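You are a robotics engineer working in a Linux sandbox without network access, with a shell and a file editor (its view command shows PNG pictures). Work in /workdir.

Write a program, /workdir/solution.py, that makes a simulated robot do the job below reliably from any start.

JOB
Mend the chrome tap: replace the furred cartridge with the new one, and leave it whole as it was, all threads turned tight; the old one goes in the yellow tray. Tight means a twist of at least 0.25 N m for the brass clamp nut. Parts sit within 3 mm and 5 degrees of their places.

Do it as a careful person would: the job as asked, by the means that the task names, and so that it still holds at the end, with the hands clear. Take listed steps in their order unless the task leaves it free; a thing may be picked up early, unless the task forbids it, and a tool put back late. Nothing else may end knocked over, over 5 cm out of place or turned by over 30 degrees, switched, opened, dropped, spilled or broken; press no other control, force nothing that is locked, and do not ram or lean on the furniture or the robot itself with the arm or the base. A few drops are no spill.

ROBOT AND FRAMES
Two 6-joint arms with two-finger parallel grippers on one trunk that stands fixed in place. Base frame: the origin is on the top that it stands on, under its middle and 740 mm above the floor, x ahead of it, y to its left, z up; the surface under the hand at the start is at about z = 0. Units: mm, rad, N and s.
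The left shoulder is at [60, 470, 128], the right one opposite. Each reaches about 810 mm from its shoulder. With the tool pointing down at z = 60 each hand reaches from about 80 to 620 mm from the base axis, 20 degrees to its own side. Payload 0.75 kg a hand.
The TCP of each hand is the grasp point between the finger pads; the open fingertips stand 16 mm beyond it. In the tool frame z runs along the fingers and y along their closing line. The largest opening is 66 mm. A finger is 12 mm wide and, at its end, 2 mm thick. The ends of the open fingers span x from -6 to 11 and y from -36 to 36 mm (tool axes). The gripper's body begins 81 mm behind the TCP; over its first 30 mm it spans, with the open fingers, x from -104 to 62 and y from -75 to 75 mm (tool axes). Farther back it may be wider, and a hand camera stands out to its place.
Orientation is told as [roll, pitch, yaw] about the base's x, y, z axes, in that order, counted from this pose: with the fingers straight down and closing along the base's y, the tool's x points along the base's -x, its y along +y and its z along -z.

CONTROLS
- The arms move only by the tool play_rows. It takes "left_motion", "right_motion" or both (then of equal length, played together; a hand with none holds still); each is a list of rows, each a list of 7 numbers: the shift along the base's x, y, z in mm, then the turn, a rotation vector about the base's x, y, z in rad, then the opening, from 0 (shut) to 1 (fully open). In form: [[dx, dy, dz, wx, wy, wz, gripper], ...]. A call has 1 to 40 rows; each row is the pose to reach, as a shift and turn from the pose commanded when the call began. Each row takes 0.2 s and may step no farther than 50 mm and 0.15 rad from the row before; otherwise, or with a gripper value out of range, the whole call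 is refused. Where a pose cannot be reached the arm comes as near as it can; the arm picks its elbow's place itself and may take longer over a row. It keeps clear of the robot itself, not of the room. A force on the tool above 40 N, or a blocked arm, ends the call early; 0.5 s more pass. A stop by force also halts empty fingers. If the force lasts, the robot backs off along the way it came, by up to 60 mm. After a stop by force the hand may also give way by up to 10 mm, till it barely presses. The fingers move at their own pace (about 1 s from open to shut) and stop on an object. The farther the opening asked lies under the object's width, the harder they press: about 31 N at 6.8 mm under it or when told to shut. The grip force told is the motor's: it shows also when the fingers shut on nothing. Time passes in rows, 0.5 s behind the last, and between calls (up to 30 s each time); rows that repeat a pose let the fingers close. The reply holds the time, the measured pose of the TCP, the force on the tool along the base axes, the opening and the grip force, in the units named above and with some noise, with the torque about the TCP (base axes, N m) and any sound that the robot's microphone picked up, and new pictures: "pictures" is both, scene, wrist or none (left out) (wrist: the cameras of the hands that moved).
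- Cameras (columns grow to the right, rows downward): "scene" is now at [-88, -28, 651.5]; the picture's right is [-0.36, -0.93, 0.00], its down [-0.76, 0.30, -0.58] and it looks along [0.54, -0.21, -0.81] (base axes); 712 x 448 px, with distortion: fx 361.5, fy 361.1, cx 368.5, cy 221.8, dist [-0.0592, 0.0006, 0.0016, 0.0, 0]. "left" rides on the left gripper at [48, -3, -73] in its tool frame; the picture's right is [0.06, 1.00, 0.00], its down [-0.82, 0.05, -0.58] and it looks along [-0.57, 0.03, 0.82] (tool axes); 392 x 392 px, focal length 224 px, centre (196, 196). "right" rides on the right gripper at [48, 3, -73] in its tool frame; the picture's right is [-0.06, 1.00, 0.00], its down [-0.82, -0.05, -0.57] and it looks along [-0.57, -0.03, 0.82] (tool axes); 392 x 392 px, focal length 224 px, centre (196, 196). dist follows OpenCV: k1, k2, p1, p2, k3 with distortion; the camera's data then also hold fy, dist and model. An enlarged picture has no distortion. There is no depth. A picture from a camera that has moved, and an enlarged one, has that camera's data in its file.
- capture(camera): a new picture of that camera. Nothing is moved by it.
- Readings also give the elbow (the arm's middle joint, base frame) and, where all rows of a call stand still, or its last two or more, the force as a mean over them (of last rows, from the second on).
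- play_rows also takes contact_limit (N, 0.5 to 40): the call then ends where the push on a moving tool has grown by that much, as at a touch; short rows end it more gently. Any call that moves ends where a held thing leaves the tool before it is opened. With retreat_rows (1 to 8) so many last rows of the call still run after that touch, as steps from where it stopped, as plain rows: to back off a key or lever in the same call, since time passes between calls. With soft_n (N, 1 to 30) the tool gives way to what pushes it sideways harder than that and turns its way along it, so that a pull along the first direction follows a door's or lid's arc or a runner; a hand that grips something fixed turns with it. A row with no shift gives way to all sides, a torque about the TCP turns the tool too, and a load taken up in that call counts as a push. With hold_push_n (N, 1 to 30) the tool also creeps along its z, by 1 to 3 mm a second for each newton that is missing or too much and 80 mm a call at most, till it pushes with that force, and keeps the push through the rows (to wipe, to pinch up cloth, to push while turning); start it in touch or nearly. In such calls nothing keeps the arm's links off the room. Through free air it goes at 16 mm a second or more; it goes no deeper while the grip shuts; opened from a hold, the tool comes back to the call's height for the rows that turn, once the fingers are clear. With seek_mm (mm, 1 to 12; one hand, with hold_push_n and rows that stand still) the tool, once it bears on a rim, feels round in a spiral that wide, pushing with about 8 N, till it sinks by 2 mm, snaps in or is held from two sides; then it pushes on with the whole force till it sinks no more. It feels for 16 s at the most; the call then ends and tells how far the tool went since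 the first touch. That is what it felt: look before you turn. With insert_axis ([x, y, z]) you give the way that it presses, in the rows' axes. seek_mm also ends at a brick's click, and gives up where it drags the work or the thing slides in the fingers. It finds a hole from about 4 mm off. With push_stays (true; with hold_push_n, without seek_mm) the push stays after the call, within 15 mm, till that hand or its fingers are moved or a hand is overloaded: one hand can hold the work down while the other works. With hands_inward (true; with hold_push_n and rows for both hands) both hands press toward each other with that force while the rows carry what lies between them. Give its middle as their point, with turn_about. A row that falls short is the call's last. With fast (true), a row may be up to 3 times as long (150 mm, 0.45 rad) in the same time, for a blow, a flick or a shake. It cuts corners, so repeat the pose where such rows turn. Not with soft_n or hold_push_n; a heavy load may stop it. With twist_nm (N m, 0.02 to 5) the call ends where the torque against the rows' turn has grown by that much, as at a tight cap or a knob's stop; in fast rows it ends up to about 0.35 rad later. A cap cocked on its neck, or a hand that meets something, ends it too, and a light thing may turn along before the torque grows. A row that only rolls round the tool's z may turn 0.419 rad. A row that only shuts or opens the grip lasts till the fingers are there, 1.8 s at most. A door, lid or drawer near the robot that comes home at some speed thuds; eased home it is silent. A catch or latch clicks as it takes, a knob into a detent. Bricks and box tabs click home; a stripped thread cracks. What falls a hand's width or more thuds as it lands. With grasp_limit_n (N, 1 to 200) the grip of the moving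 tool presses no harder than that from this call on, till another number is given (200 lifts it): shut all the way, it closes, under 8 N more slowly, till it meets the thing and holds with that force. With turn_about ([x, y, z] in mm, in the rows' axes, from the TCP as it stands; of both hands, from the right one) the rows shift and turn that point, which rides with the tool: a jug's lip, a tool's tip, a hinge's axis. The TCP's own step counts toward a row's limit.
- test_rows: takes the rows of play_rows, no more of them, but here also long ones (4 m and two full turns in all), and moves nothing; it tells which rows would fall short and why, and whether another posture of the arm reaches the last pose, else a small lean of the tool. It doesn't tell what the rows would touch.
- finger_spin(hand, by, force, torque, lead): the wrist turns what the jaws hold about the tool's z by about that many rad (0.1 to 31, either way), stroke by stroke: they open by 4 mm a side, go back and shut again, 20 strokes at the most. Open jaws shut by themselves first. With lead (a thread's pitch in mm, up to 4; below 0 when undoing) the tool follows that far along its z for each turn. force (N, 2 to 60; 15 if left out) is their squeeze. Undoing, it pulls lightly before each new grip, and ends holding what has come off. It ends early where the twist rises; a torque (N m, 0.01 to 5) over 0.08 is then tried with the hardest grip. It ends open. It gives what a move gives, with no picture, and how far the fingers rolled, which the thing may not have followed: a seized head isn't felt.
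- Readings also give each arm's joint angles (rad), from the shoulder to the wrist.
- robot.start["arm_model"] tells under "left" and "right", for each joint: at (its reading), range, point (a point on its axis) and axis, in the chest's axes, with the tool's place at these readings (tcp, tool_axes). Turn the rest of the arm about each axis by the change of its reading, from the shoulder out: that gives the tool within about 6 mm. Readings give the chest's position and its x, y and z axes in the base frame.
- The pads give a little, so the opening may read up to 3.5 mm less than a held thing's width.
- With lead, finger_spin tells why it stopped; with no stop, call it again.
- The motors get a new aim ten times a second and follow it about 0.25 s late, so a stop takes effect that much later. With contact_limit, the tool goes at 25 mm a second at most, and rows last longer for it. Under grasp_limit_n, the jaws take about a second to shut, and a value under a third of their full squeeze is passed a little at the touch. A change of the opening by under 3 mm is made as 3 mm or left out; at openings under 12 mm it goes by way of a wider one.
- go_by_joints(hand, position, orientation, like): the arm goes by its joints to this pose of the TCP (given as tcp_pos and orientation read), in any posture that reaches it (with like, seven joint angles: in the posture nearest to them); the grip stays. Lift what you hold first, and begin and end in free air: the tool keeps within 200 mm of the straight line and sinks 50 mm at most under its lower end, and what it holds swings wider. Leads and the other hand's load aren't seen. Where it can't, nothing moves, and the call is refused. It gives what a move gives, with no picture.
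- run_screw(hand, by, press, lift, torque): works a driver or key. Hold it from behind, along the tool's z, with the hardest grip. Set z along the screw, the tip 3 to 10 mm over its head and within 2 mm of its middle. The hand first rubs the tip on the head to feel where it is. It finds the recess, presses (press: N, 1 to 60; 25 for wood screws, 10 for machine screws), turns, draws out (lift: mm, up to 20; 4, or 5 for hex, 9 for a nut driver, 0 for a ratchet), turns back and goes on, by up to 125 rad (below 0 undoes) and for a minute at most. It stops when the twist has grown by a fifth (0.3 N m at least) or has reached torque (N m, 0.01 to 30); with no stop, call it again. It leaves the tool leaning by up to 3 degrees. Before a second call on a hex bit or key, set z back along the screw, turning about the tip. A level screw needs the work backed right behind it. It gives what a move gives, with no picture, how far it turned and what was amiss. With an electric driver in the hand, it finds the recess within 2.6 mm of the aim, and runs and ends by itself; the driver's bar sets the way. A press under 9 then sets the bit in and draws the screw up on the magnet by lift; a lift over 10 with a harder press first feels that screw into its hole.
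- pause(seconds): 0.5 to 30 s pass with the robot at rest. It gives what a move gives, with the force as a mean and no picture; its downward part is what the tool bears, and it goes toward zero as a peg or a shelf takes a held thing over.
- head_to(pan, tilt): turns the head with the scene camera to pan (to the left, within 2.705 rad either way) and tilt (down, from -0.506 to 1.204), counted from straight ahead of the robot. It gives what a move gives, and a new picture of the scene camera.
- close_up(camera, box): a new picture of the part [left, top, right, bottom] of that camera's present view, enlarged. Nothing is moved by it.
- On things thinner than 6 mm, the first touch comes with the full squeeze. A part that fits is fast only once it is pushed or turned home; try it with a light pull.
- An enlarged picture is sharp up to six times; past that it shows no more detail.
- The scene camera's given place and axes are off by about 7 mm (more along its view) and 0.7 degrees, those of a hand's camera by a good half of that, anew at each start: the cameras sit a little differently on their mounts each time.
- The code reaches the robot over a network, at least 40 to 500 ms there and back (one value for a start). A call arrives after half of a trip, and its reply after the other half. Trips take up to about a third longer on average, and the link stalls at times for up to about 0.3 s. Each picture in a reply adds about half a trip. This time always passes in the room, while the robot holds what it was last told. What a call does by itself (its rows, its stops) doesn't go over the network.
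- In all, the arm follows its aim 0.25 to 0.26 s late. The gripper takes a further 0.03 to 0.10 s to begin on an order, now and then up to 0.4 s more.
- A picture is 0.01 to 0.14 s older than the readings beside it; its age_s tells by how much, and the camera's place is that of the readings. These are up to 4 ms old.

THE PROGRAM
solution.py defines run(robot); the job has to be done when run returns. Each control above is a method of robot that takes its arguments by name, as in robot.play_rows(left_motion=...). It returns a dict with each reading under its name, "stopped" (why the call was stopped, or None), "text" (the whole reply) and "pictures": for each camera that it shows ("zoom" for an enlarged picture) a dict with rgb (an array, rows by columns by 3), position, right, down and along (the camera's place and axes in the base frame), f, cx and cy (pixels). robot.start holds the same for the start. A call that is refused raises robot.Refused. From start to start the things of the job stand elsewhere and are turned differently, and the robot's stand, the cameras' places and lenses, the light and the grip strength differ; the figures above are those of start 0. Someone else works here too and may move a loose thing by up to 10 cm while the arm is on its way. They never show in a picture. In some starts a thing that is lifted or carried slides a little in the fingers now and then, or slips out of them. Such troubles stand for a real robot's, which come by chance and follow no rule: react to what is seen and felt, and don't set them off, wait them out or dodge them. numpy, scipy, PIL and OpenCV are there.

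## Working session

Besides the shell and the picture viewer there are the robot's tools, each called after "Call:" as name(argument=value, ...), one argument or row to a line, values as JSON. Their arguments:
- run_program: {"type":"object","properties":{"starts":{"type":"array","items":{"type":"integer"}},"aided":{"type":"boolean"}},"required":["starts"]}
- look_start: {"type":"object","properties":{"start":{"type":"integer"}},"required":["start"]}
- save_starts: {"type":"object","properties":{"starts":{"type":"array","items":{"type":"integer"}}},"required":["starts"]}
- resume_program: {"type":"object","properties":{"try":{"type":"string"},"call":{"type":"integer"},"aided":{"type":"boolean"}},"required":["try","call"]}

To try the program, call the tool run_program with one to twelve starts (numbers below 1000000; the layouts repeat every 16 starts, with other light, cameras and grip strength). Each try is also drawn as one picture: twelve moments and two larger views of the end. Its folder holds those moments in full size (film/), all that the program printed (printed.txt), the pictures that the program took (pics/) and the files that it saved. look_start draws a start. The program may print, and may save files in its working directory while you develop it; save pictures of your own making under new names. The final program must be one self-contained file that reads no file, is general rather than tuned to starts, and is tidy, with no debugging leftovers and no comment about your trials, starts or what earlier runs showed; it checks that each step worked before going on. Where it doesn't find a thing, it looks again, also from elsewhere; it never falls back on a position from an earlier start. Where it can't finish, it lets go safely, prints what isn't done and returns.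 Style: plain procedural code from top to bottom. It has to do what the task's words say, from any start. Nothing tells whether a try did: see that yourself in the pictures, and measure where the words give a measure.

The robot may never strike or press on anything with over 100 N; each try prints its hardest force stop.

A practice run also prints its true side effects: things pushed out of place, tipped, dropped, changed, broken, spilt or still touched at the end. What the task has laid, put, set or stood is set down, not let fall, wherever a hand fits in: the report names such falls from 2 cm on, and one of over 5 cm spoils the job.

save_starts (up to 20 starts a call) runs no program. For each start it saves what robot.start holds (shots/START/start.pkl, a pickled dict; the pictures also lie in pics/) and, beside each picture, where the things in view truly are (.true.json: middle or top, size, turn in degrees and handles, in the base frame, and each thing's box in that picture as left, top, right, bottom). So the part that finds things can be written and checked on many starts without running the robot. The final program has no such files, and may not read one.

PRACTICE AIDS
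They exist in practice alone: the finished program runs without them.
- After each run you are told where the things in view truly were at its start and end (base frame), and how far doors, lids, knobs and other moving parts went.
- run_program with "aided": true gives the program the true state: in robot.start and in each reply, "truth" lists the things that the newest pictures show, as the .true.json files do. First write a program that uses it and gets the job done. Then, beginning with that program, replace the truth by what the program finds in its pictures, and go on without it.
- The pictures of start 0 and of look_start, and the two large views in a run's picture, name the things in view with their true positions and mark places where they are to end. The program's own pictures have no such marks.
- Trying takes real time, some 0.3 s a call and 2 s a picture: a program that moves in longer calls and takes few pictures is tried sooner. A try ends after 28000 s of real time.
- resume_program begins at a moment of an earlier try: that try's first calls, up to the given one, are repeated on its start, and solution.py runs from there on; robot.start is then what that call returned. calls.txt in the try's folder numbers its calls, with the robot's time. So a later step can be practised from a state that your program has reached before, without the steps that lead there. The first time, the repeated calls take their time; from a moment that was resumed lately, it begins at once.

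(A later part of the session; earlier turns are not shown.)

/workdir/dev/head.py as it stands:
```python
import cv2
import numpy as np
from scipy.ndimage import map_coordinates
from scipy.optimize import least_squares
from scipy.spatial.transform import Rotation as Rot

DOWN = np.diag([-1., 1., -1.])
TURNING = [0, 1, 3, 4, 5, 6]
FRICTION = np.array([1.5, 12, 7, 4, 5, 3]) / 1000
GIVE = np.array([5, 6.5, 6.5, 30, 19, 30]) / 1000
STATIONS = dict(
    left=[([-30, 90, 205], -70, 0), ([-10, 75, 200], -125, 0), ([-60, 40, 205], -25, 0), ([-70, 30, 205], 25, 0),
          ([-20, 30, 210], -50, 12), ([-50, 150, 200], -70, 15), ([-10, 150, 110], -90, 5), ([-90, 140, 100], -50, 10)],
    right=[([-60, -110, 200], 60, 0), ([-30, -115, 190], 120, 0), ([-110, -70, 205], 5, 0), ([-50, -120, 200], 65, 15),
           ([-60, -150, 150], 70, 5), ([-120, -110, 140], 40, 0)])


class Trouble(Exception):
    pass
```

View /workdir/pics/a.png

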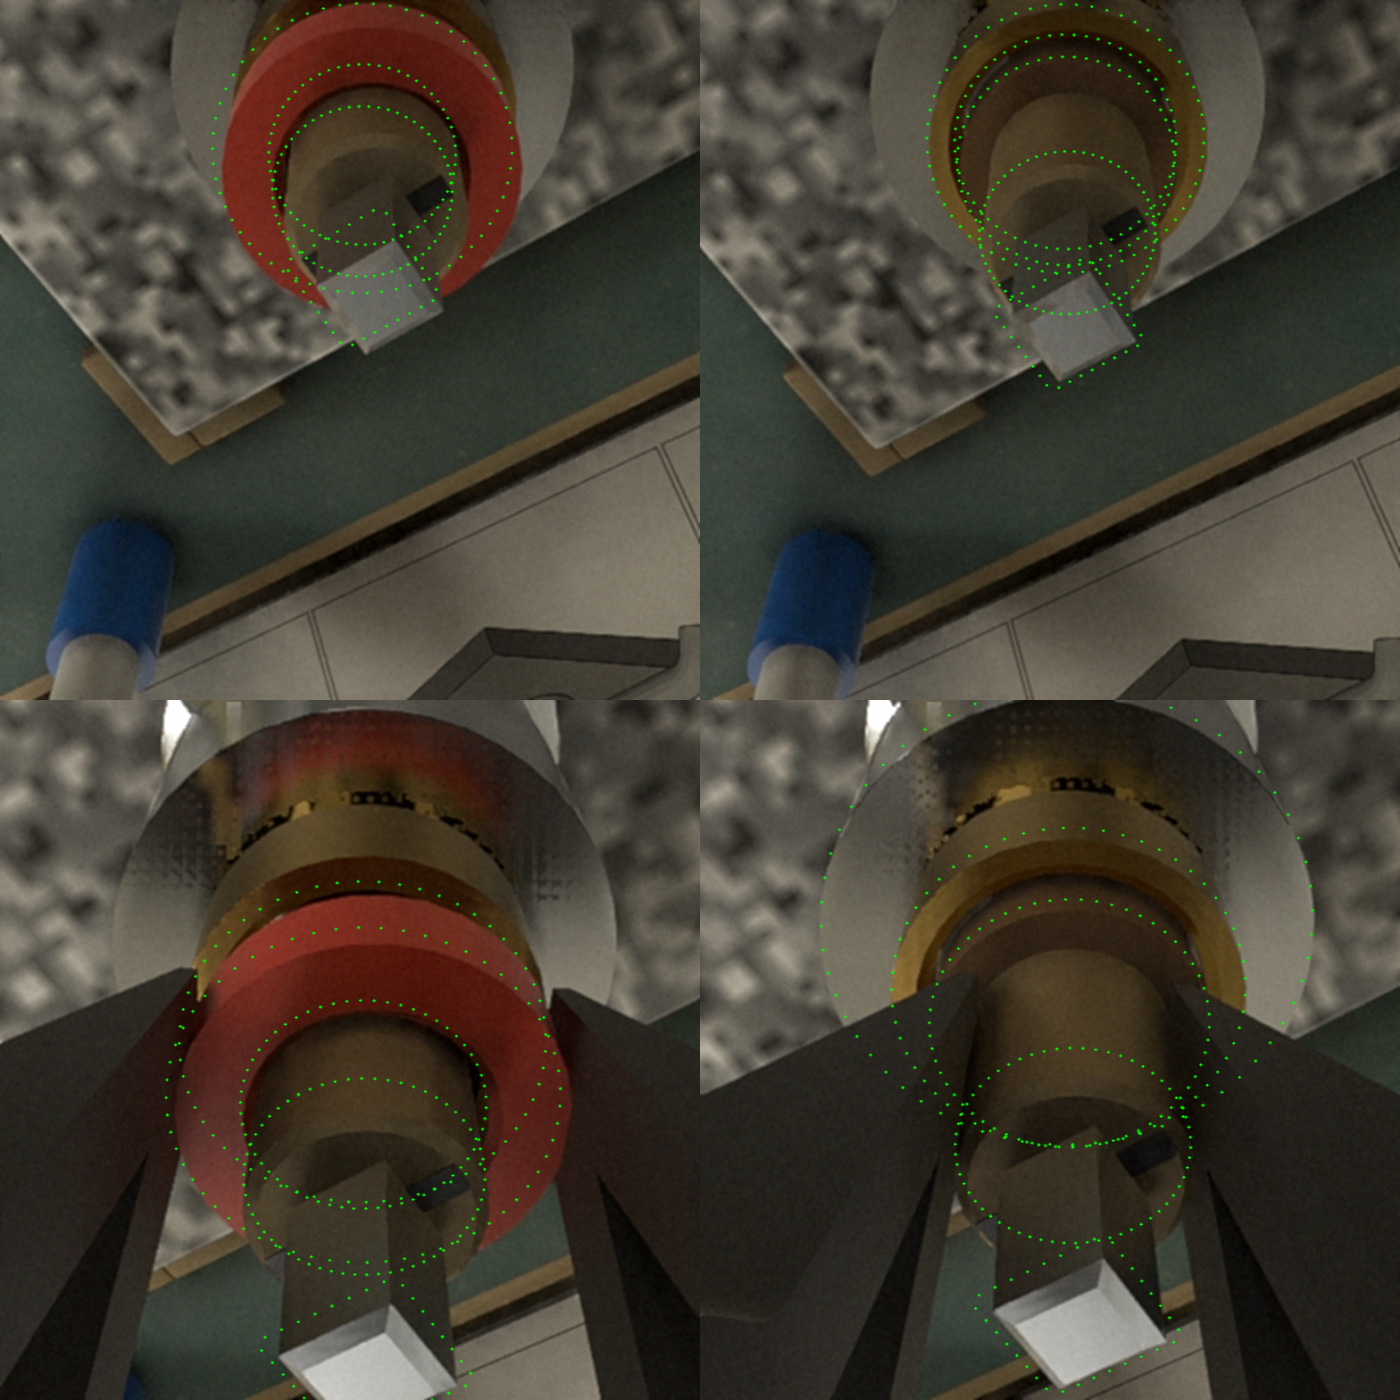

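```bash
cd /workdir; ls; ls dev; cat dev/build.sh; wc -l dev/*.py
```

```text
__pycache__
dev
mont.py
pics
runs
shots
solution.py
start0
an.py
build.sh
core.py
devlog.py
e1.py
e10.py
e2.py
e3.py
e4.py
e5.py
e6.py
e7.py
e8.py
e9.py
edge.py
head.py
lab.py
lib0.py
parts.py
plot.py
t1.py
t10.py
t11.py
t12.py
t13.py
t14.py
t15.py
t16.py
t2.py
t3.py
t4.py
t5.py
t6.py
t7.py
t8.py
t9.py
vis.py
#!/bin/bash
# build.sh main.py [state.pkl]
cd /workdir/dev
( cat head.py; for f in vis.py edge.py core.py $(ls parts.py steps.py 2>/dev/null) devlog.py; do cat $f; echo; echo; done
python3 -c "
import sys,zlib,base64
print('STATE=',repr(base64.b64encode(zlib.compress(open('/workdir/'+sys.argv[1],'rb').read())).decode()) if len(sys.argv)>1 else None)" $2
cat $1 ) > ../solution.py
python3 -m py_compile ../solution.py
   37 dev/an.py
  291 dev/core.py
   42 dev/devlog.py
   19 dev/e1.py
   20 dev/e10.py
   14 dev/e2.py
   15 dev/e3.py
   13 dev/e4.py
   18 dev/e5.py
   36 dev/e6.py
   23 dev/e7.py
   15 dev/e8.py
   20 dev/e9.py
   65 dev/edge.py
   21 dev/head.py
   23 dev/lab.py
   48 dev/lib0.py
   38 dev/parts.py
   17 dev/plot.py
   23 dev/t1.py
   17 dev/t10.py
   12 dev/t11.py
   21 dev/t12.py
   28 dev/t13.py
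   17 dev/t14.py
    7 dev/t15.py
    9 dev/t16.py
   17 dev/t2.py
   28 dev/t3.py
   11 dev/t4.py
   11 dev/t5.py
   32 dev/t6.py
   16 dev/t7.py
   17 dev/t8.py
   16 dev/t9.py
  153 dev/vis.py
 1210 total
```

```bash
cd /workdir/dev; cat head.py vis.py edge.py
```

```text
import cv2
import numpy as np
from scipy.ndimage import map_coordinates
from scipy.optimize import least_squares
from scipy.spatial.transform import Rotation as Rot

DOWN = np.diag([-1., 1., -1.])
TURNING = [0, 1, 3, 4, 5, 6]
FRICTION = np.array([1.5, 12, 7, 4, 5, 3]) / 1000
GIVE = np.array([5, 6.5, 6.5, 30, 19, 30]) / 1000
STATIONS = dict(
    left=[([-30, 90, 205], -70, 0), ([-10, 75, 200], -125, 0), ([-60, 40, 205], -25, 0), ([-70, 30, 205], 25, 0),
          ([-20, 30, 210], -50, 12), ([-50, 150, 200], -70, 15), ([-10, 150, 110], -90, 5), ([-90, 140, 100], -50, 10)],
    right=[([-60, -110, 200], 60, 0), ([-30, -115, 190], 120, 0), ([-110, -70, 205], 5, 0), ([-50, -120, 200], 65, 15),
           ([-60, -150, 150], 70, 5), ([-120, -110, 140], 40, 0)])


class Trouble(Exception):
    pass


MAT_Z, SLAB_Z = 9., 29.
SLAB = np.array([65., 90.])      # half sizes of the slab
RES = 2.                         # map pixels per mm
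PAD = np.array([90., 115.])


def pose(R, p):
    T = np.eye(4)
    T[:3, :3], T[:3, 3] = R, p
    return T


def inv(T):
    return pose(T[:3, :3].T, -T[:3, :3].T @ T[:3, 3])


def apply(T, X):
    return np.asarray(X, float) @ T[:3, :3].T + T[:3, 3]


def small(v):
    return pose(Rot.from_rotvec(v[3:]).as_matrix(), v[:3])


def told_pose(pic):
    return pose(Rot.from_matrix(np.array([pic['right'], pic['down'], pic['along']]).T).as_matrix(), pic['position'])


def lens(pic):
    return np.array([[pic['f'], 0, pic['cx'] - .5], [0, pic.get('fy', pic['f']), pic['cy'] - .5], [0, 0, 1.]])


def project(K, T, X):
    c = apply(inv(T), X) @ K.T
    return c[..., :2] / np.maximum(c[..., 2:], 1e-6)


def plane_to_pixels(K, T, z):
    W = inv(T)
    return K @ np.c_[W[:3, 0], W[:3, 1], W[:3, 2] * z + W[:3, 3]]


def warp_points(H, xy):
    q = np.c_[xy, np.ones(len(xy))] @ H.T
    return q[:, :2] / q[:, 2:]


def top_view(img, H, half, res):
    """img redrawn on a plane: columns run along x, rows along y, both from -half."""
    A = np.array([[1 / res, 0, -half[0]], [0, 1 / res, -half[1]], [0, 0, 1]])
    size = tuple(int(2 * h * res) + 1 for h in half)
    return cv2.warpPerspective(img.astype(np.float32), H @ A, size, flags=cv2.INTER_LINEAR | cv2.WARP_INVERSE_MAP)


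def grain(g, res):
    g = np.sqrt(np.maximum(g, 0) + 4)
    return cv2.GaussianBlur(g, (0, 0), .7 * res) - cv2.GaussianBlur(g, (0, 0), 4 * res)


def square_up(img, H):
    """Shift, turn and scale H till the slab's side edges and far edge lie where they belong."""
    for reach in (22, 5, 3):
        top = top_view(img, H, PAD, RES)
        core = top[int((PAD[1] - 60) * RES):int((PAD[1] + 60) * RES), int((PAD[0] - 35) * RES):int((PAD[0] + 35) * RES)]
        k = np.median(core[..., 1] / (core[..., 0] + 1))
        teal = top[..., 1] - k * top[..., 0]
        s = np.arange(-reach - 4, reach + 4.01, .25)
        rows, gaps = [], []
        for mid, n, half in [((x, 90 * y), (0, y), 9) for x in (-18, 0, 18) for y in (-1, 1)] + [((65, y), (1, 0), 6) for y in (-50, 50)]:
            mid, n = np.array(mid, float), np.array(n, float)
            t = np.array([-n[1], n[0]])
            P = (mid + s[:, None, None] * n + np.linspace(-half, half, 25)[:, None] * t + PAD) * RES
            prof = map_coordinates(teal, [P[..., 1], P[..., 0]], order=1, mode='nearest').mean(1)
            step = np.convolve(prof, np.r_[np.ones(8), -np.ones(8)], 'same')
            step[:16] = step[-16:] = 0
            i = int(np.argmax(step))
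            lo, hi = prof[i - 10:i - 5].mean(), prof[i + 5:i + 10].mean()
            gaps.append(s[i + 5] - .125 - .25 * np.clip((prof[i - 5:i + 5] - lo) / (hi - lo + 1e-6), 0, 1).sum())
            rows.append([n[0], n[1], mid @ n, n[1] * mid[0] - n[0] * mid[1]])
        fit = least_squares(lambda v: np.array(rows) @ v - gaps, np.zeros(4), loss='soft_l1', f_scale=.5)
        x, y, a, b = fit.x
        H = H @ np.array([[1 + a, -b, x], [b, 1 + a, y], [0, 0, 1]])
    return H, fit.fun


def make_map(img, H):
    """The slab's grain from above and the spots on it that are matched."""
    g = grain(top_view(img.mean(2), H, PAD, RES), RES)
    spots = np.array([(x, y) for x in np.arange(-56, 57, 7.) for y in np.arange(-80, 81, 7.27)])
    return dict(fine=g, coarse=g[::2, ::2].copy(), spots=np.round(spots))


def match(slab, gray, K, T, res, size, reach, least):
    """Slab spots and the pixels that show them, searched round where the pose T puts them."""
    H = plane_to_pixels(K, T, SLAB_Z)
    ref = slab['fine' if res == RES else 'coarse']
    half = PAD + reach
    scale = np.linalg.norm(T[:3, 3] - [0, 0, SLAB_Z]) / K[0, 0] * res
    if scale < .8:
        gray = cv2.GaussianBlur(gray, (0, 0), .45 / scale)
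    g = grain(top_view(gray, H, half, res), res)
    h, r = int(size * res), int(reach * res)
    spots, seen = [], []
    for xy in slab['spots'][::1 if reach < 8 else 2]:
        if (np.abs(xy) + size > SLAB).any():
            continue
        u, v = ((xy + PAD) * res).astype(int)
        c = cv2.matchTemplate(g[v - h:v + h + 2 * r + 1, u - h:u + h + 2 * r + 1], ref[v - h:v + h + 1, u - h:u + h + 1], cv2.TM_CCOEFF_NORMED)
        _, best, _, (i, j) = cv2.minMaxLoc(c)
        if best < least or not (0 < i < 2 * r and 0 < j < 2 * r):
            continue
        sub = [.5 * (a - b) / (a + b - 2 * best - 1e-9) for a, b in ((c[j, i - 1], c[j, i + 1]), (c[j - 1, i], c[j + 1, i]))]
        spots.append(xy)
        seen.append(xy + (np.array([i, j]) + sub - r) / res)
    return np.array(spots).reshape(-1, 2), np.array(seen).reshape(-1, 2), H


def locate(slab, pic, guess, wide=True):
    """The true pose of a camera from the slab's grain, with the matches used; None where too little is seen."""
    gray, K, T = pic['rgb'].astype(np.float32).mean(2), lens(pic), guess
    for res, size, reach, least, tol in ([(1, 11, 45, .5, 3.)] if wide else []) + [(1, 9, 10, .6, 1.2), (2, 7, 3, .75, .6), (2, 7, 2, .8, .4)]:
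        spots, seen, H = match(slab, gray, K, T, res, size, reach, least)
        if len(spots) < 6:
            return None
        _, ok = cv2.estimateAffine2D(spots, seen, ransacReprojThreshold=tol, maxIters=3000)
        if ok is None or ok.sum() < 6:
            return None
        ok = ok.ravel() > 0 if reach > 2 else np.ones(len(ok), bool)
        spots, px = spots[ok], warp_points(H, seen[ok])
        X, mm = np.c_[spots, np.full(len(spots), SLAB_Z)], np.linalg.norm(T[:3, 3] - [0, 0, SLAB_Z]) / K[0, 0]
        prior = np.repeat([.01, 2.], 3) * tol / 3
        fit = least_squares(lambda v: np.r_[(project(K, T @ small(v), X) - px).ravel() * mm, v * prior], np.zeros(6), loss='soft_l1', f_scale=tol / 4, x_scale=[100] * 3 + [1] * 3)
        T = T @ small(fit.x)
    good = np.hypot(*fit.fun[:-6].reshape(-1, 2).T) < .45
    if good.sum() < 12:
        return None
    cov = np.linalg.inv(fit.jac.T @ fit.jac) * np.mean(fit.fun[:-6].reshape(-1, 2)[good] ** 2) * 4
    return dict(T=T, K=K, spots=spots[good], px=px[good], mm=mm, rms=np.sqrt(np.mean(fit.fun[:-6].reshape(-1, 2)[good] ** 2)), sigma=np.degrees(np.sqrt(np.trace(cov[3:, 3:]))))


def true_shape(views):
    """The stretch, shear and keystone of the map that make all views of it agree."""
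    def bend(v):
        return np.array([[1 + v[0], v[1], 0], [0, 1, 0], [v[2] / 100, v[3] / 100, 1]])

    def gaps(v):
        out = [v[:4] * 5]
        for k, w in enumerate(views):
            X = np.c_[warp_points(bend(v), w['spots']), np.full(len(w['spots']), SLAB_Z)]
            out.append((project(w['K'], w['T'] @ small(v[4 + 6 * k:10 + 6 * k]), X) - w['px']).ravel() * w['mm'])
        return np.concatenate(out)
    fit = least_squares(gaps, np.zeros(4 + 6 * len(views)), x_scale='jac')
    return bend(fit.x)
def slopes(pic, blur=1.):
    g = cv2.GaussianBlur(np.sqrt(pic['rgb'].astype(np.float32) + 4), (0, 0), blur)
    return cv2.Sobel(g, cv2.CV_32F, 1, 0, scale=.125 * blur), cv2.Sobel(g, cv2.CV_32F, 0, 1, scale=.125 * blur)


def sample(img, px):
    flat = px.reshape(-1, px.shape[-2], 2).astype(np.float32)
    return cv2.remap(img, flat[..., 0], flat[..., 1], cv2.INTER_LINEAR).reshape(px.shape[:-1] + img.shape[2:])


def edge_strength(slope, px, normal):
    """How strongly the colour changes at these pixels across, and not along, the expected edge."""
    gx, gy = sample(slope[0], px), sample(slope[1], px)
    nx, ny = normal[..., :1], normal[..., 1:]
    return np.maximum(np.linalg.norm(gx * nx + gy * ny, axis=-1) - np.linalg.norm(gy * nx - gx * ny, axis=-1), 0)


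def line(a, b, n=12):
    a, b = np.array(a, float), np.array(b, float)
    return np.c_[a + np.linspace(.08, .92, n)[:, None] * (b - a), np.tile((b - a) / np.linalg.norm(b - a), (n, 1))]


def circle(r, z, start=0, end=360, n=60):
    a = np.radians(np.linspace(start, end, n, endpoint=False))
    return np.c_[r * np.cos(a), r * np.sin(a), np.full(n, z), -np.sin(a), np.cos(a), np.zeros(n)]


def drawn(K, T, outline):
    """Pixels and pixel normals of an outline (rows of point and direction) for a camera at T."""
    px = project(K, T, outline[:, :3])
    t = project(K, T, outline[:, :3] + .05 * outline[:, 3:]) - px
    t /= np.linalg.norm(t, axis=1, keepdims=True) + 1e-12
    return px, np.c_[t[:, 1], -t[:, 0]]


def fit_outline(views, spread, tries=(), reaches=(8, 5, 3, 2), cap=.25):
    """Find the numbers v that lay outlines on the pictures' edges.

    Each view is (picture, function of v that gives pixels and normals). The best of the tries is refined;
    spread says how far each number is expected from zero. Gives v and the share of the outline that was seen.
    """
    spread = np.array(spread, float)
    v = np.zeros(len(spread))
    if len(tries):
        coarse = [slopes(pic, 2.) for pic, _ in views]
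        score = [np.mean([np.minimum(edge_strength(s, *draw(t)), cap).mean() for s, (_, draw) in zip(coarse, views)]) for t in tries]
        v = np.array(tries[int(np.argmax(score))], float)
    fine = [slopes(pic, 1.2) for pic, _ in views]
    for reach in reaches:
        s = np.arange(-reach, reach + .01, .25)
        marks = []
        for slope, (_, draw) in zip(fine, views):
            px, n = draw(v)
            e = edge_strength(slope, px[:, None] + s[:, None] * n[:, None], n[:, None])
            i = np.argmax(e * (1 - .5 * (s / reach) ** 2), 1)
            peak = e[np.arange(len(i)), i]
            weight = np.clip(peak / (.4 * cap), 0, 1) * (np.abs(s[i]) < reach)
            marks.append((px + s[i, None] * n, n, weight))

        def gaps(u):
            return np.concatenate([((draw(u * spread)[0] - at) * n).sum(1) * w for (_, draw), (at, n, w) in zip(views, marks)] + [.3 * u])
        fit = least_squares(gaps, v / spread, loss='cauchy', f_scale=max(.6, reach / 4), diff_step=1e-4, x_scale=1.)
        v = fit.x * spread
    weight = np.concatenate([m[2] for m in marks])
    return v, np.mean((np.abs(fit.fun[:len(weight)]) < 1.2 * weight) & (weight > .4))
```

```bash
cd /workdir/dev; cat core.py parts.py devlog.py
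```

```text
def rotation(v):
    return cv2.Rodrigues(np.asarray(v, float))[0]


def rotation_vector(R):
    return Rot.from_matrix(R).as_rotvec()


def aimed(p, yaw, tilt=0.):
    """Tool pose at p, turned by yaw about the vertical, the fingers swung forward by tilt (degrees)."""
    return pose(rotation([0, 0, np.radians(yaw)]) @ rotation([0, -np.radians(tilt), 0]) @ DOWN, p)


def moved(T, shift):
    return pose(T[:3, :3], T[:3, 3] + shift)


def gap(A, B):
    """Shift and rotation vector that lead from pose B to pose A."""
    return np.r_[A[:3, 3] - B[:3, 3], rotation_vector(A[:3, :3] @ B[:3, :3].T)]


def act(job, control, **arguments):
    reply = getattr(job['robot'], control)(**arguments)
    if 'left_tcp_pos' in reply:
        job['now'] = reply
    return reply


def read_pose(job, hand):
    now = job['now']
    return pose(Rot.from_euler('xyz', now[hand + '_orientation']).as_matrix() @ DOWN, now[hand + '_tcp_pos'])


def new_arm(job, hand):
    start = job['now']
    model, chest = start['arm_model'][hand], np.array(start['chest position'], float)
    axes = np.array(model['axis'], float)[TURNING]
    return dict(at=np.array(model['at'], float)[TURNING], points=np.array(model['point'], float)[TURNING] + chest,
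                axes=axes / np.linalg.norm(axes, axis=1, keepdims=True), range=np.array(model['range'], float)[TURNING],
                home=pose(Rot.from_matrix(np.array(model['tool_axes']).T).as_matrix(), np.array(model['tcp']) + chest),
                mount=inv(read_pose(job, hand)) @ told_pose(start['pictures'][hand]),
                errors=np.zeros(24), trim=np.eye(4), views=[], grip=1., told=DOWN)


def chain(arm, q):
    """Tool pose and Jacobian at the joint angles q."""
    T, axes, points = np.eye(4), [], []
    for angle, axis, point in zip(q - arm['at'], arm['axes'], arm['points']):
        axes.append(T[:3, :3] @ axis)
        points.append(apply(T, point))
        R = rotation(axis * angle)
        T = T @ pose(R, point - R @ point)
    T = T @ arm['home']
    return T, np.r_[np.cross(axes, T[:3, 3] - points).T, np.transpose(axes)]


def solve_joints(arm, forward, goal, q):
    """Joint angles near q at which forward gives the goal, and how many mm are left over."""
    weight = np.repeat([1., 200.], 3)
    for _ in range(40):
        miss = gap(goal, forward(q)) * weight
        if np.abs(miss).max() < .01:
            break
        J = chain(arm, q)[1] * weight[:, None]
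        step = np.linalg.solve(J.T @ J + 4 * np.eye(6), J.T @ miss)
        q = np.clip(q + step / max(1, np.abs(step).max() / .4), *arm['range'].T)
    return q, np.linalg.norm(miss)


def joints(job, hand):
    arm = job[hand]
    q = np.array(job['now'][hand + '_joint angles'], float)[TURNING]
    return solve_joints(arm, lambda a: chain(arm, a)[0], read_pose(job, hand), q)[0]


def bent_tool(job, arm, q, errors):
    """The tool in the tap's frame, given the joints' offsets and sag and the errors of foot and flange."""
    T, J = chain(arm, q)
    load = -(J[:3] + np.cross(J[3:].T, -110 * T[:3, 2]).T)[2] / 500
    return small(errors[12:18]) @ job['base'] @ chain(arm, q + errors[:6] + errors[6:12] * load)[0] @ small(np.r_[errors[18:21], 0, 0, 0])


def tool_at(job, hand, q):
    return job[hand]['trim'] @ bent_tool(job, job[hand], q, job[hand]['errors'])


def tool(job, hand):
    return tool_at(job, hand, joints(job, hand))


def calibrate(job, hand):
    arm = job[hand]
    spread = np.r_[[.05] * 6, 0.001, .03, .05, .03, .03, .001, 8, 8, 8, .006, .006, .02, .3, .3, .7, .007, .007, .007]

    def camera(errors):
        tips = pose(np.eye(3), [0, 0, 16])
        return tips @ small(np.r_[0, 0, 0, errors[21:]]) @ inv(tips) @ arm['finger_mount']

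    def gaps(u):
        errors = u * spread
        return np.r_[np.ravel([gap(bent_tool(job, arm, w['q'], errors) @ camera(errors), w['T']) / np.repeat([.4, .0017], 3) / max(1, w['sigma'] / .15) for w in arm['views']]), u]
    fit = least_squares(gaps, arm['errors'] / spread, loss='soft_l1', f_scale=2., max_nfev=12)
    arm['errors'], arm['trim'] = fit.x * spread, np.eye(4)
    arm['mount'] = camera(arm['errors'])
    return np.sqrt(np.mean(fit.fun[:-24] ** 2))


def joints_for(job, hand, goal):
    return solve_joints(job[hand], lambda q: tool_at(job, hand, q), goal, joints(job, hand))


def play(job, hand, steps, grip=None, **options):
    arm = job[hand]
    if grip is not None:
        arm['grip'] = float(np.clip(grip, 0, 1))
    before = read_pose(job, hand)
    reply = act(job, 'play_rows', **{hand + '_motion': [[float(x) for x in s] + [arm['grip']] for s in steps]}, **options)
    turn = steps[-1][3:]
    if reply['stopped']:
        turn = turn * np.clip(gap(read_pose(job, hand), before)[3:] @ turn / (turn @ turn + 1e-9), 0, 1)
    arm['told'] = rotation(turn) @ arm['told']
    return reply


def ramp(change, pace=25., rest=0):
    n = int(np.clip(np.ceil(max(np.linalg.norm(change[:3]) / pace, np.linalg.norm(change[3:]) / min(.14, pace / 180))), 1, 40 - rest))
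    return [change * min(1, (i + 1) / n) for i in range(n + rest)]


def lag(job, hand, q):
    """How far friction holds each joint behind its aim, as the motors' torques tell."""
    T, J = chain(job[hand], q)
    at_wrist = J[:3] + np.cross(J[3:].T, -199.7 * T[:3, 2]).T
    return -GIVE * (at_wrist.T @ job['now'][hand + '_contact_force'] / 1000 + J[3:].T @ job['now'][hand + '_wrist_torque'])


def change_for(job, hand, goal):
    q, left = joints_for(job, hand, goal)
    if left > 3:
        raise Trouble('the %s hand cannot reach %s' % (hand, goal[:3, 3].round()))
    now = joints(job, hand)
    moving = np.clip((q - now) / .04, -1, 1)
    q = q + FRICTION * moving - np.abs(moving) * np.clip(lag(job, hand, now), -FRICTION, FRICTION)
    return gap(chain(job[hand], q)[0], read_pose(job, hand))


def go(job, hand, goal, pace=25., grip=None, rest=0, **options):
    return play(job, hand, ramp(change_for(job, hand, goal), pace, rest), grip, **options)


def picture(job, camera, box=None):
    if box is None:
        return act(job, 'capture', camera=camera)['pictures'][camera]
    return act(job, 'close_up', camera=camera, box=[int(round(b)) for b in box])['pictures']['zoom']


def finger_outline(width):
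    out = []
    for side in (-1, 1):
        m = np.array([1, side, 1.])
        front, back = np.array([4.8, width / 2, 16]), np.array([-4.8, width / 2 - .1, 16])
        out += [line(front * m, back * m), line((front + [0, 2, 0]) * m, (front + [3.52, 8.41, -16]) * m), line(back * m, (back + [-6.19, 1.67, -16]) * m)]
    return np.vstack(out) + [4.05, 0, -.8, 0, 0, 0]


def find_fingers(job, hand):
    """Where the hand's camera sits, as told by the fingertips in its picture."""
    arm, views = job[hand], []
    for grip in (.35, 1.):
        play(job, hand, [np.zeros(6)] * 2, grip)
        pic = picture(job, hand, [88, 68, 304, 284])
        outline = finger_outline(job['now'][hand + '_gripper_width'])
        views.append((pic, lambda v, K=lens(pic), outline=outline: drawn(K, arm['mount'] @ small(v), outline)))
    tries = [(x, y, z, 0, 0, 0) for x in np.arange(-12, 12.1, .75) for y in np.arange(-12, 12.1, .75) for z in range(-9, 10, 3)]
    v, seen = fit_outline(views, [5, 5, 5, .004, .004, .007], tries)
    arm['finger_mount'] = arm['mount'] = arm['mount'] @ small(v)
    print(hand, 'fingers', v.round(3), round(seen, 2))
    return seen > .6


def on_plane(pic, middle, z, half, res):
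    """A camera's picture redrawn on the level plane at z round middle (base frame), lens distortion removed."""
    x, y = np.meshgrid(*[np.arange(-h, h + 1e-6, 1 / res) + m for h, m in zip(half, middle)])
    c = apply(inv(told_pose(pic)), np.stack([x, y, np.full_like(x, z)], -1))
    px = cv2.projectPoints(c.reshape(-1, 3), np.zeros(3), np.zeros(3), lens(pic), np.array(pic.get('dist', np.zeros(5)), float))[0]
    return sample(pic['rgb'].astype(np.float32), px.reshape(x.shape + (2,)))


def box_round(pic, points, aspect=1.):
    """A box of the given shape in this camera's view that holds these points of its own frame."""
    px = cv2.projectPoints(np.array(points, float), np.zeros(3), np.zeros(3), lens(pic), np.array(pic.get('dist', np.zeros(5)), float))[0][:, 0]
    size = np.array(pic['rgb'].shape[1::-1], float)
    half = np.minimum(max(np.ptp(px[:, 0]) / aspect, np.ptp(px[:, 1])) / 2 * np.array([aspect, 1]), size / 2)
    mid = np.clip((px.min(0) + px.max(0)) / 2, half, size - half)
    return np.r_[mid - half, mid + half]


def find_slab(pic):
    """Middle and turn of the granite slab: the speckled patch inside the teal mat."""
    res, middle, half = .5, np.array([330., 0.]), np.array([330., 480.])
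    top = cv2.GaussianBlur(on_plane(pic, middle, MAT_Z, half, res), (0, 0), 1)
    green = np.log((top[..., 1] + 3) / (top[..., 0] + 3))
    wood = np.median(green[(top[..., 0] > 1.3 * top[..., 2]) & (top[..., 1] > 30)])
    teal = ((green > wood + .25) & (top[..., 1] > .8 * top[..., 2]) & (top[..., 1] > 15)).astype(np.uint8)
    teal = cv2.morphologyEx(teal, cv2.MORPH_OPEN, np.ones((3, 3), np.uint8))
    contours = cv2.findContours(teal, cv2.RETR_EXTERNAL, cv2.CHAIN_APPROX_NONE)[0]
    if not contours:
        return None
    centre, size, angle = cv2.minAreaRect(max(contours, key=cv2.contourArea))
    if abs(max(size) / res - 588) > 45 or abs(min(size) / res - 318) > 45:
        return None
    turn = np.radians((angle + 45) % 90 - 45)
    return np.array(centre) / res - half + middle + rotation([0, 0, turn])[:2, :2] @ [40, 0], turn


def map_slab(job):
    for pan, tilt in ((0, .95), (0, .8), (.3, .95), (-.3, .95)):
        pic = act(job, 'head_to', pan=pan, tilt=tilt)['pictures']['scene']
        found = find_slab(pic)
        if found is None:
            continue
        job['base'] = pose(np.eye(3), np.r_[-found[0], 0])
        job['base'] = small([0, 0, 0, 0, 0, -found[1]]) @ job['base']
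        corners = [(x, y, SLAB_Z) for x in (-88, 88) for y in (-113, 113)]
        near = picture(job, 'scene', box_round(pic, apply(inv(job['base'] @ told_pose(pic)), corners), 1.59))
        H, misfit = square_up(near['rgb'], plane_to_pixels(lens(near), job['base'] @ told_pose(near), SLAB_Z))
        if np.abs(misfit).max() < 2:
            job['slab'] = make_map(near['rgb'], H)
            job['slab'].update(rgb=near['rgb'], H=H)
            job['overview'] = pic
            return
    raise Trouble('the tap was not found')


def survey(job, hand, stations):
    """Learn how the arm truly stands from pictures of the slab, taken at these tool poses."""
    arm = job[hand]
    for station in stations:
        if joints_for(job, hand, station)[1] > 1:
            continue
        go(job, hand, station, 35, rest=2)
        pic, q = picture(job, hand, [49, 0, 343, 294]), joints(job, hand)
        view = locate(job['slab'], pic, tool_at(job, hand, q) @ arm['mount'])
        if view is not None:
            arm['views'].append(dict(view, q=q, pic=pic))
            if len(arm['views']) < 3:
                calibrate(job, hand)
    if len(arm['views']) < 4:
        raise Trouble('the %s camera does not make out the slab' % hand)


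def refine_map(job, hand):
    arm, slab = job[hand], job['slab']
    for _ in range(2):
        slab['H'] = square_up(slab['rgb'], slab['H'] @ np.linalg.inv(true_shape(arm['views'])))[0]
        slab.update(make_map(slab['rgb'], slab['H']))
        for view in arm['views']:
            view.update(locate(slab, view['pic'], view['T'], False) or {})


def look(job, hand, box=None):
    """A picture of the hand's camera with its true pose, which is checked against the slab where that shows."""
    arm = job[hand]
    pic, q = picture(job, hand, box), joints(job, hand)
    guess = tool_at(job, hand, q) @ arm['mount']
    view = locate(job['slab'], pic, guess, False)
    pic['sure'] = view is not None and view['sigma'] < .3
    if pic['sure']:
        arm['trim'] = view['T'] @ inv(guess) @ arm['trim']
    pic['T'] = tool_at(job, hand, q) @ arm['mount']
    job['looked'] = None if view is None else (len(view['spots']), round(float(view['sigma']), 2), gap(view['T'] @ inv(arm['mount']), guess @ inv(arm['mount'])).round(3))
    return pic


def get_ready(job):
    for hand in ('left', 'right'):
        job[hand] = new_arm(job, hand)
    job['base'] = np.eye(4)
    for hand, side in (('left', 1), ('right', -1)):
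        go(job, hand, aimed([210, 320 * side, 280], -45 * side), 40)
    map_slab(job)
    for hand, side in (('left', 1), ('right', -1)):
        go(job, hand, aimed([-100, 200 * side, 200], -60 * side, 0), 40, rest=1)
        if not find_fingers(job, hand):
            raise Trouble('fingers')
        survey(job, hand, [aimed(*station) for station in STATIONS[hand]])
        if hand == 'left':
            refine_map(job, hand)
        print('calibration', hand, round(calibrate(job, hand), 2), len(job[hand]['views']))
        go(job, hand, aimed([-130, 230 * side, 220], -45 * side), 40)
def roll(job, hand, angle, rise=0., pace=.4, grip=None, rest=0, **options):
    """Turn the last joint alone, anticlockwise from above, and rise meanwhile."""
    axis = -job[hand]['told'][:, 2]
    n = int(np.ceil(abs(angle) / pace))
    return play(job, hand, [np.r_[axis * rise, axis * angle] * min(1, (i + 1) / n) for i in range(n + rest)], grip, **options)


def settle(job, hand, goal, within=1., times=4, pace=25., **options):
    for _ in range(times):
        go(job, hand, goal, pace, **options)
        miss = gap(goal, tool(job, hand))
        if np.linalg.norm(miss[:2]) < within and abs(miss[2]) < 2 * within:
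            break
    return miss


PADS = 4.


def over(xy, z, yaw, tilt=0., pads=PADS):
    """Tool pose that has the middle of the pads over xy."""
    return aimed([xy[0], xy[1], z], yaw, tilt) @ pose(np.eye(3), [-pads, 0, 0])


def heading(T):
    return np.degrees(np.arctan2(-T[0, 1], T[1, 1]))


def grip(job, hand, opening):
    play(job, hand, [np.zeros(6)], opening)
    return job['now'][hand + '_gripper_width']


def approach(job, hand, goal, step=14.):
    """Go straight up or down to the goal in short legs, righting the course after each."""
    for leg in range(int(np.ceil(abs(tool(job, hand)[2, 3] - goal[2, 3]) / step)), 0, -1):
        rest = (tool(job, hand)[2, 3] - goal[2, 3]) * (leg - 1) / leg
        go(job, hand, moved(goal, [0, 0, rest]), 7)
import json, pickle, base64, zlib
np.set_printoptions(precision=3,suppress=True,linewidth=200)
class Logger:
    def __init__(s,robot,n=0):
        s.robot=robot;s.start=robot.start;s.Refused=robot.Refused;s.n=n-1;s.job=None;s.truth={};s.note('start',{},robot.start)
    def note(s,name,kw,r):
        s.n+=1
        d={k:v for k,v in r.items() if k!='pictures'}
        for c,p in r.get('pictures',{}).items():
            cv2.imwrite('p%03d_%s.png'%(s.n,c),p['rgb'][:,:,::-1]); d.setdefault('pics',{})[c]={k:v for k,v in p.items() if k!='rgb'}
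        tr=r.get('truth') or []
        for t in (tr['things'] if isinstance(tr,dict) else tr):
            if 'centre' in t: s.truth[t['name']]=t
        x={}
        j=s.job
        if j and 'left' in j and 'right' in j and 'base' in j:
            old=j['now']
            if 'left_tcp_pos' in r: j['now']=r
            for h in('left','right'): x[h]=tool(j,h);x[h+'_mount']=j[h]['mount']
            j['now']=old
        with open('log.jsonl','a') as f: f.write(json.dumps(dict(n=s.n,call=name,kw=kw,r=d,x=x),default=lambda o:np.array(o).tolist())+'\n')
        return r
    def __getattr__(s,name):
        return lambda **kw: s.note(name,kw,getattr(s.robot,name)(**kw))
def show(job,t='',h='left'):
    r=job['now'];T=tool(job,h);e=np.degrees(Rot.from_matrix(T[:3,:3]@DOWN).as_euler('xyz'))
    extra=[l for l in r['text'].split('\n') if not l.startswith(('left_','right_','clock','chest','head','left joints','right joints'))]
    print(job['robot'].n,t,'p',T[:3,3].round(1),'o',e.round(1),'F',r[h+'_contact_force'],'T',r[h+'_wrist_torque'],'w',r[h+'_gripper_width'],r[h+'_grasp_force'],' | '.join(extra)[:400])
def save_state(job,name='state'):
    j={k:v for k,v in job.items() if k not in('robot','now')}
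    for h in('left','right'): j[h]=dict(j[h],views=[{k:v for k,v in w.items() if k!='pic'} for w in j[h]['views']])
    j['n']=job['robot'].n
    pickle.dump(j,open('%s_%d.pkl'%(name,job['robot'].n),'wb'));print('SAVED',name,job['robot'].n)
def dev_job(robot):
    old=pickle.loads(zlib.decompress(base64.b64decode(STATE))) if STATE else {}
    robot=Logger(robot,old.pop('n',0));job=dict(robot=robot,now=robot.start)
    job.update(old)
    robot.job=job
    return job
def truths(job,*names):
    for k,t in job['robot'].truth.items():
        if any(n in k for n in names): print('   TRUTH',k,t['centre'],t['size'],'yaw',t['yaw'],'tilt',t['tilt'],t['foot_top_z'])
```

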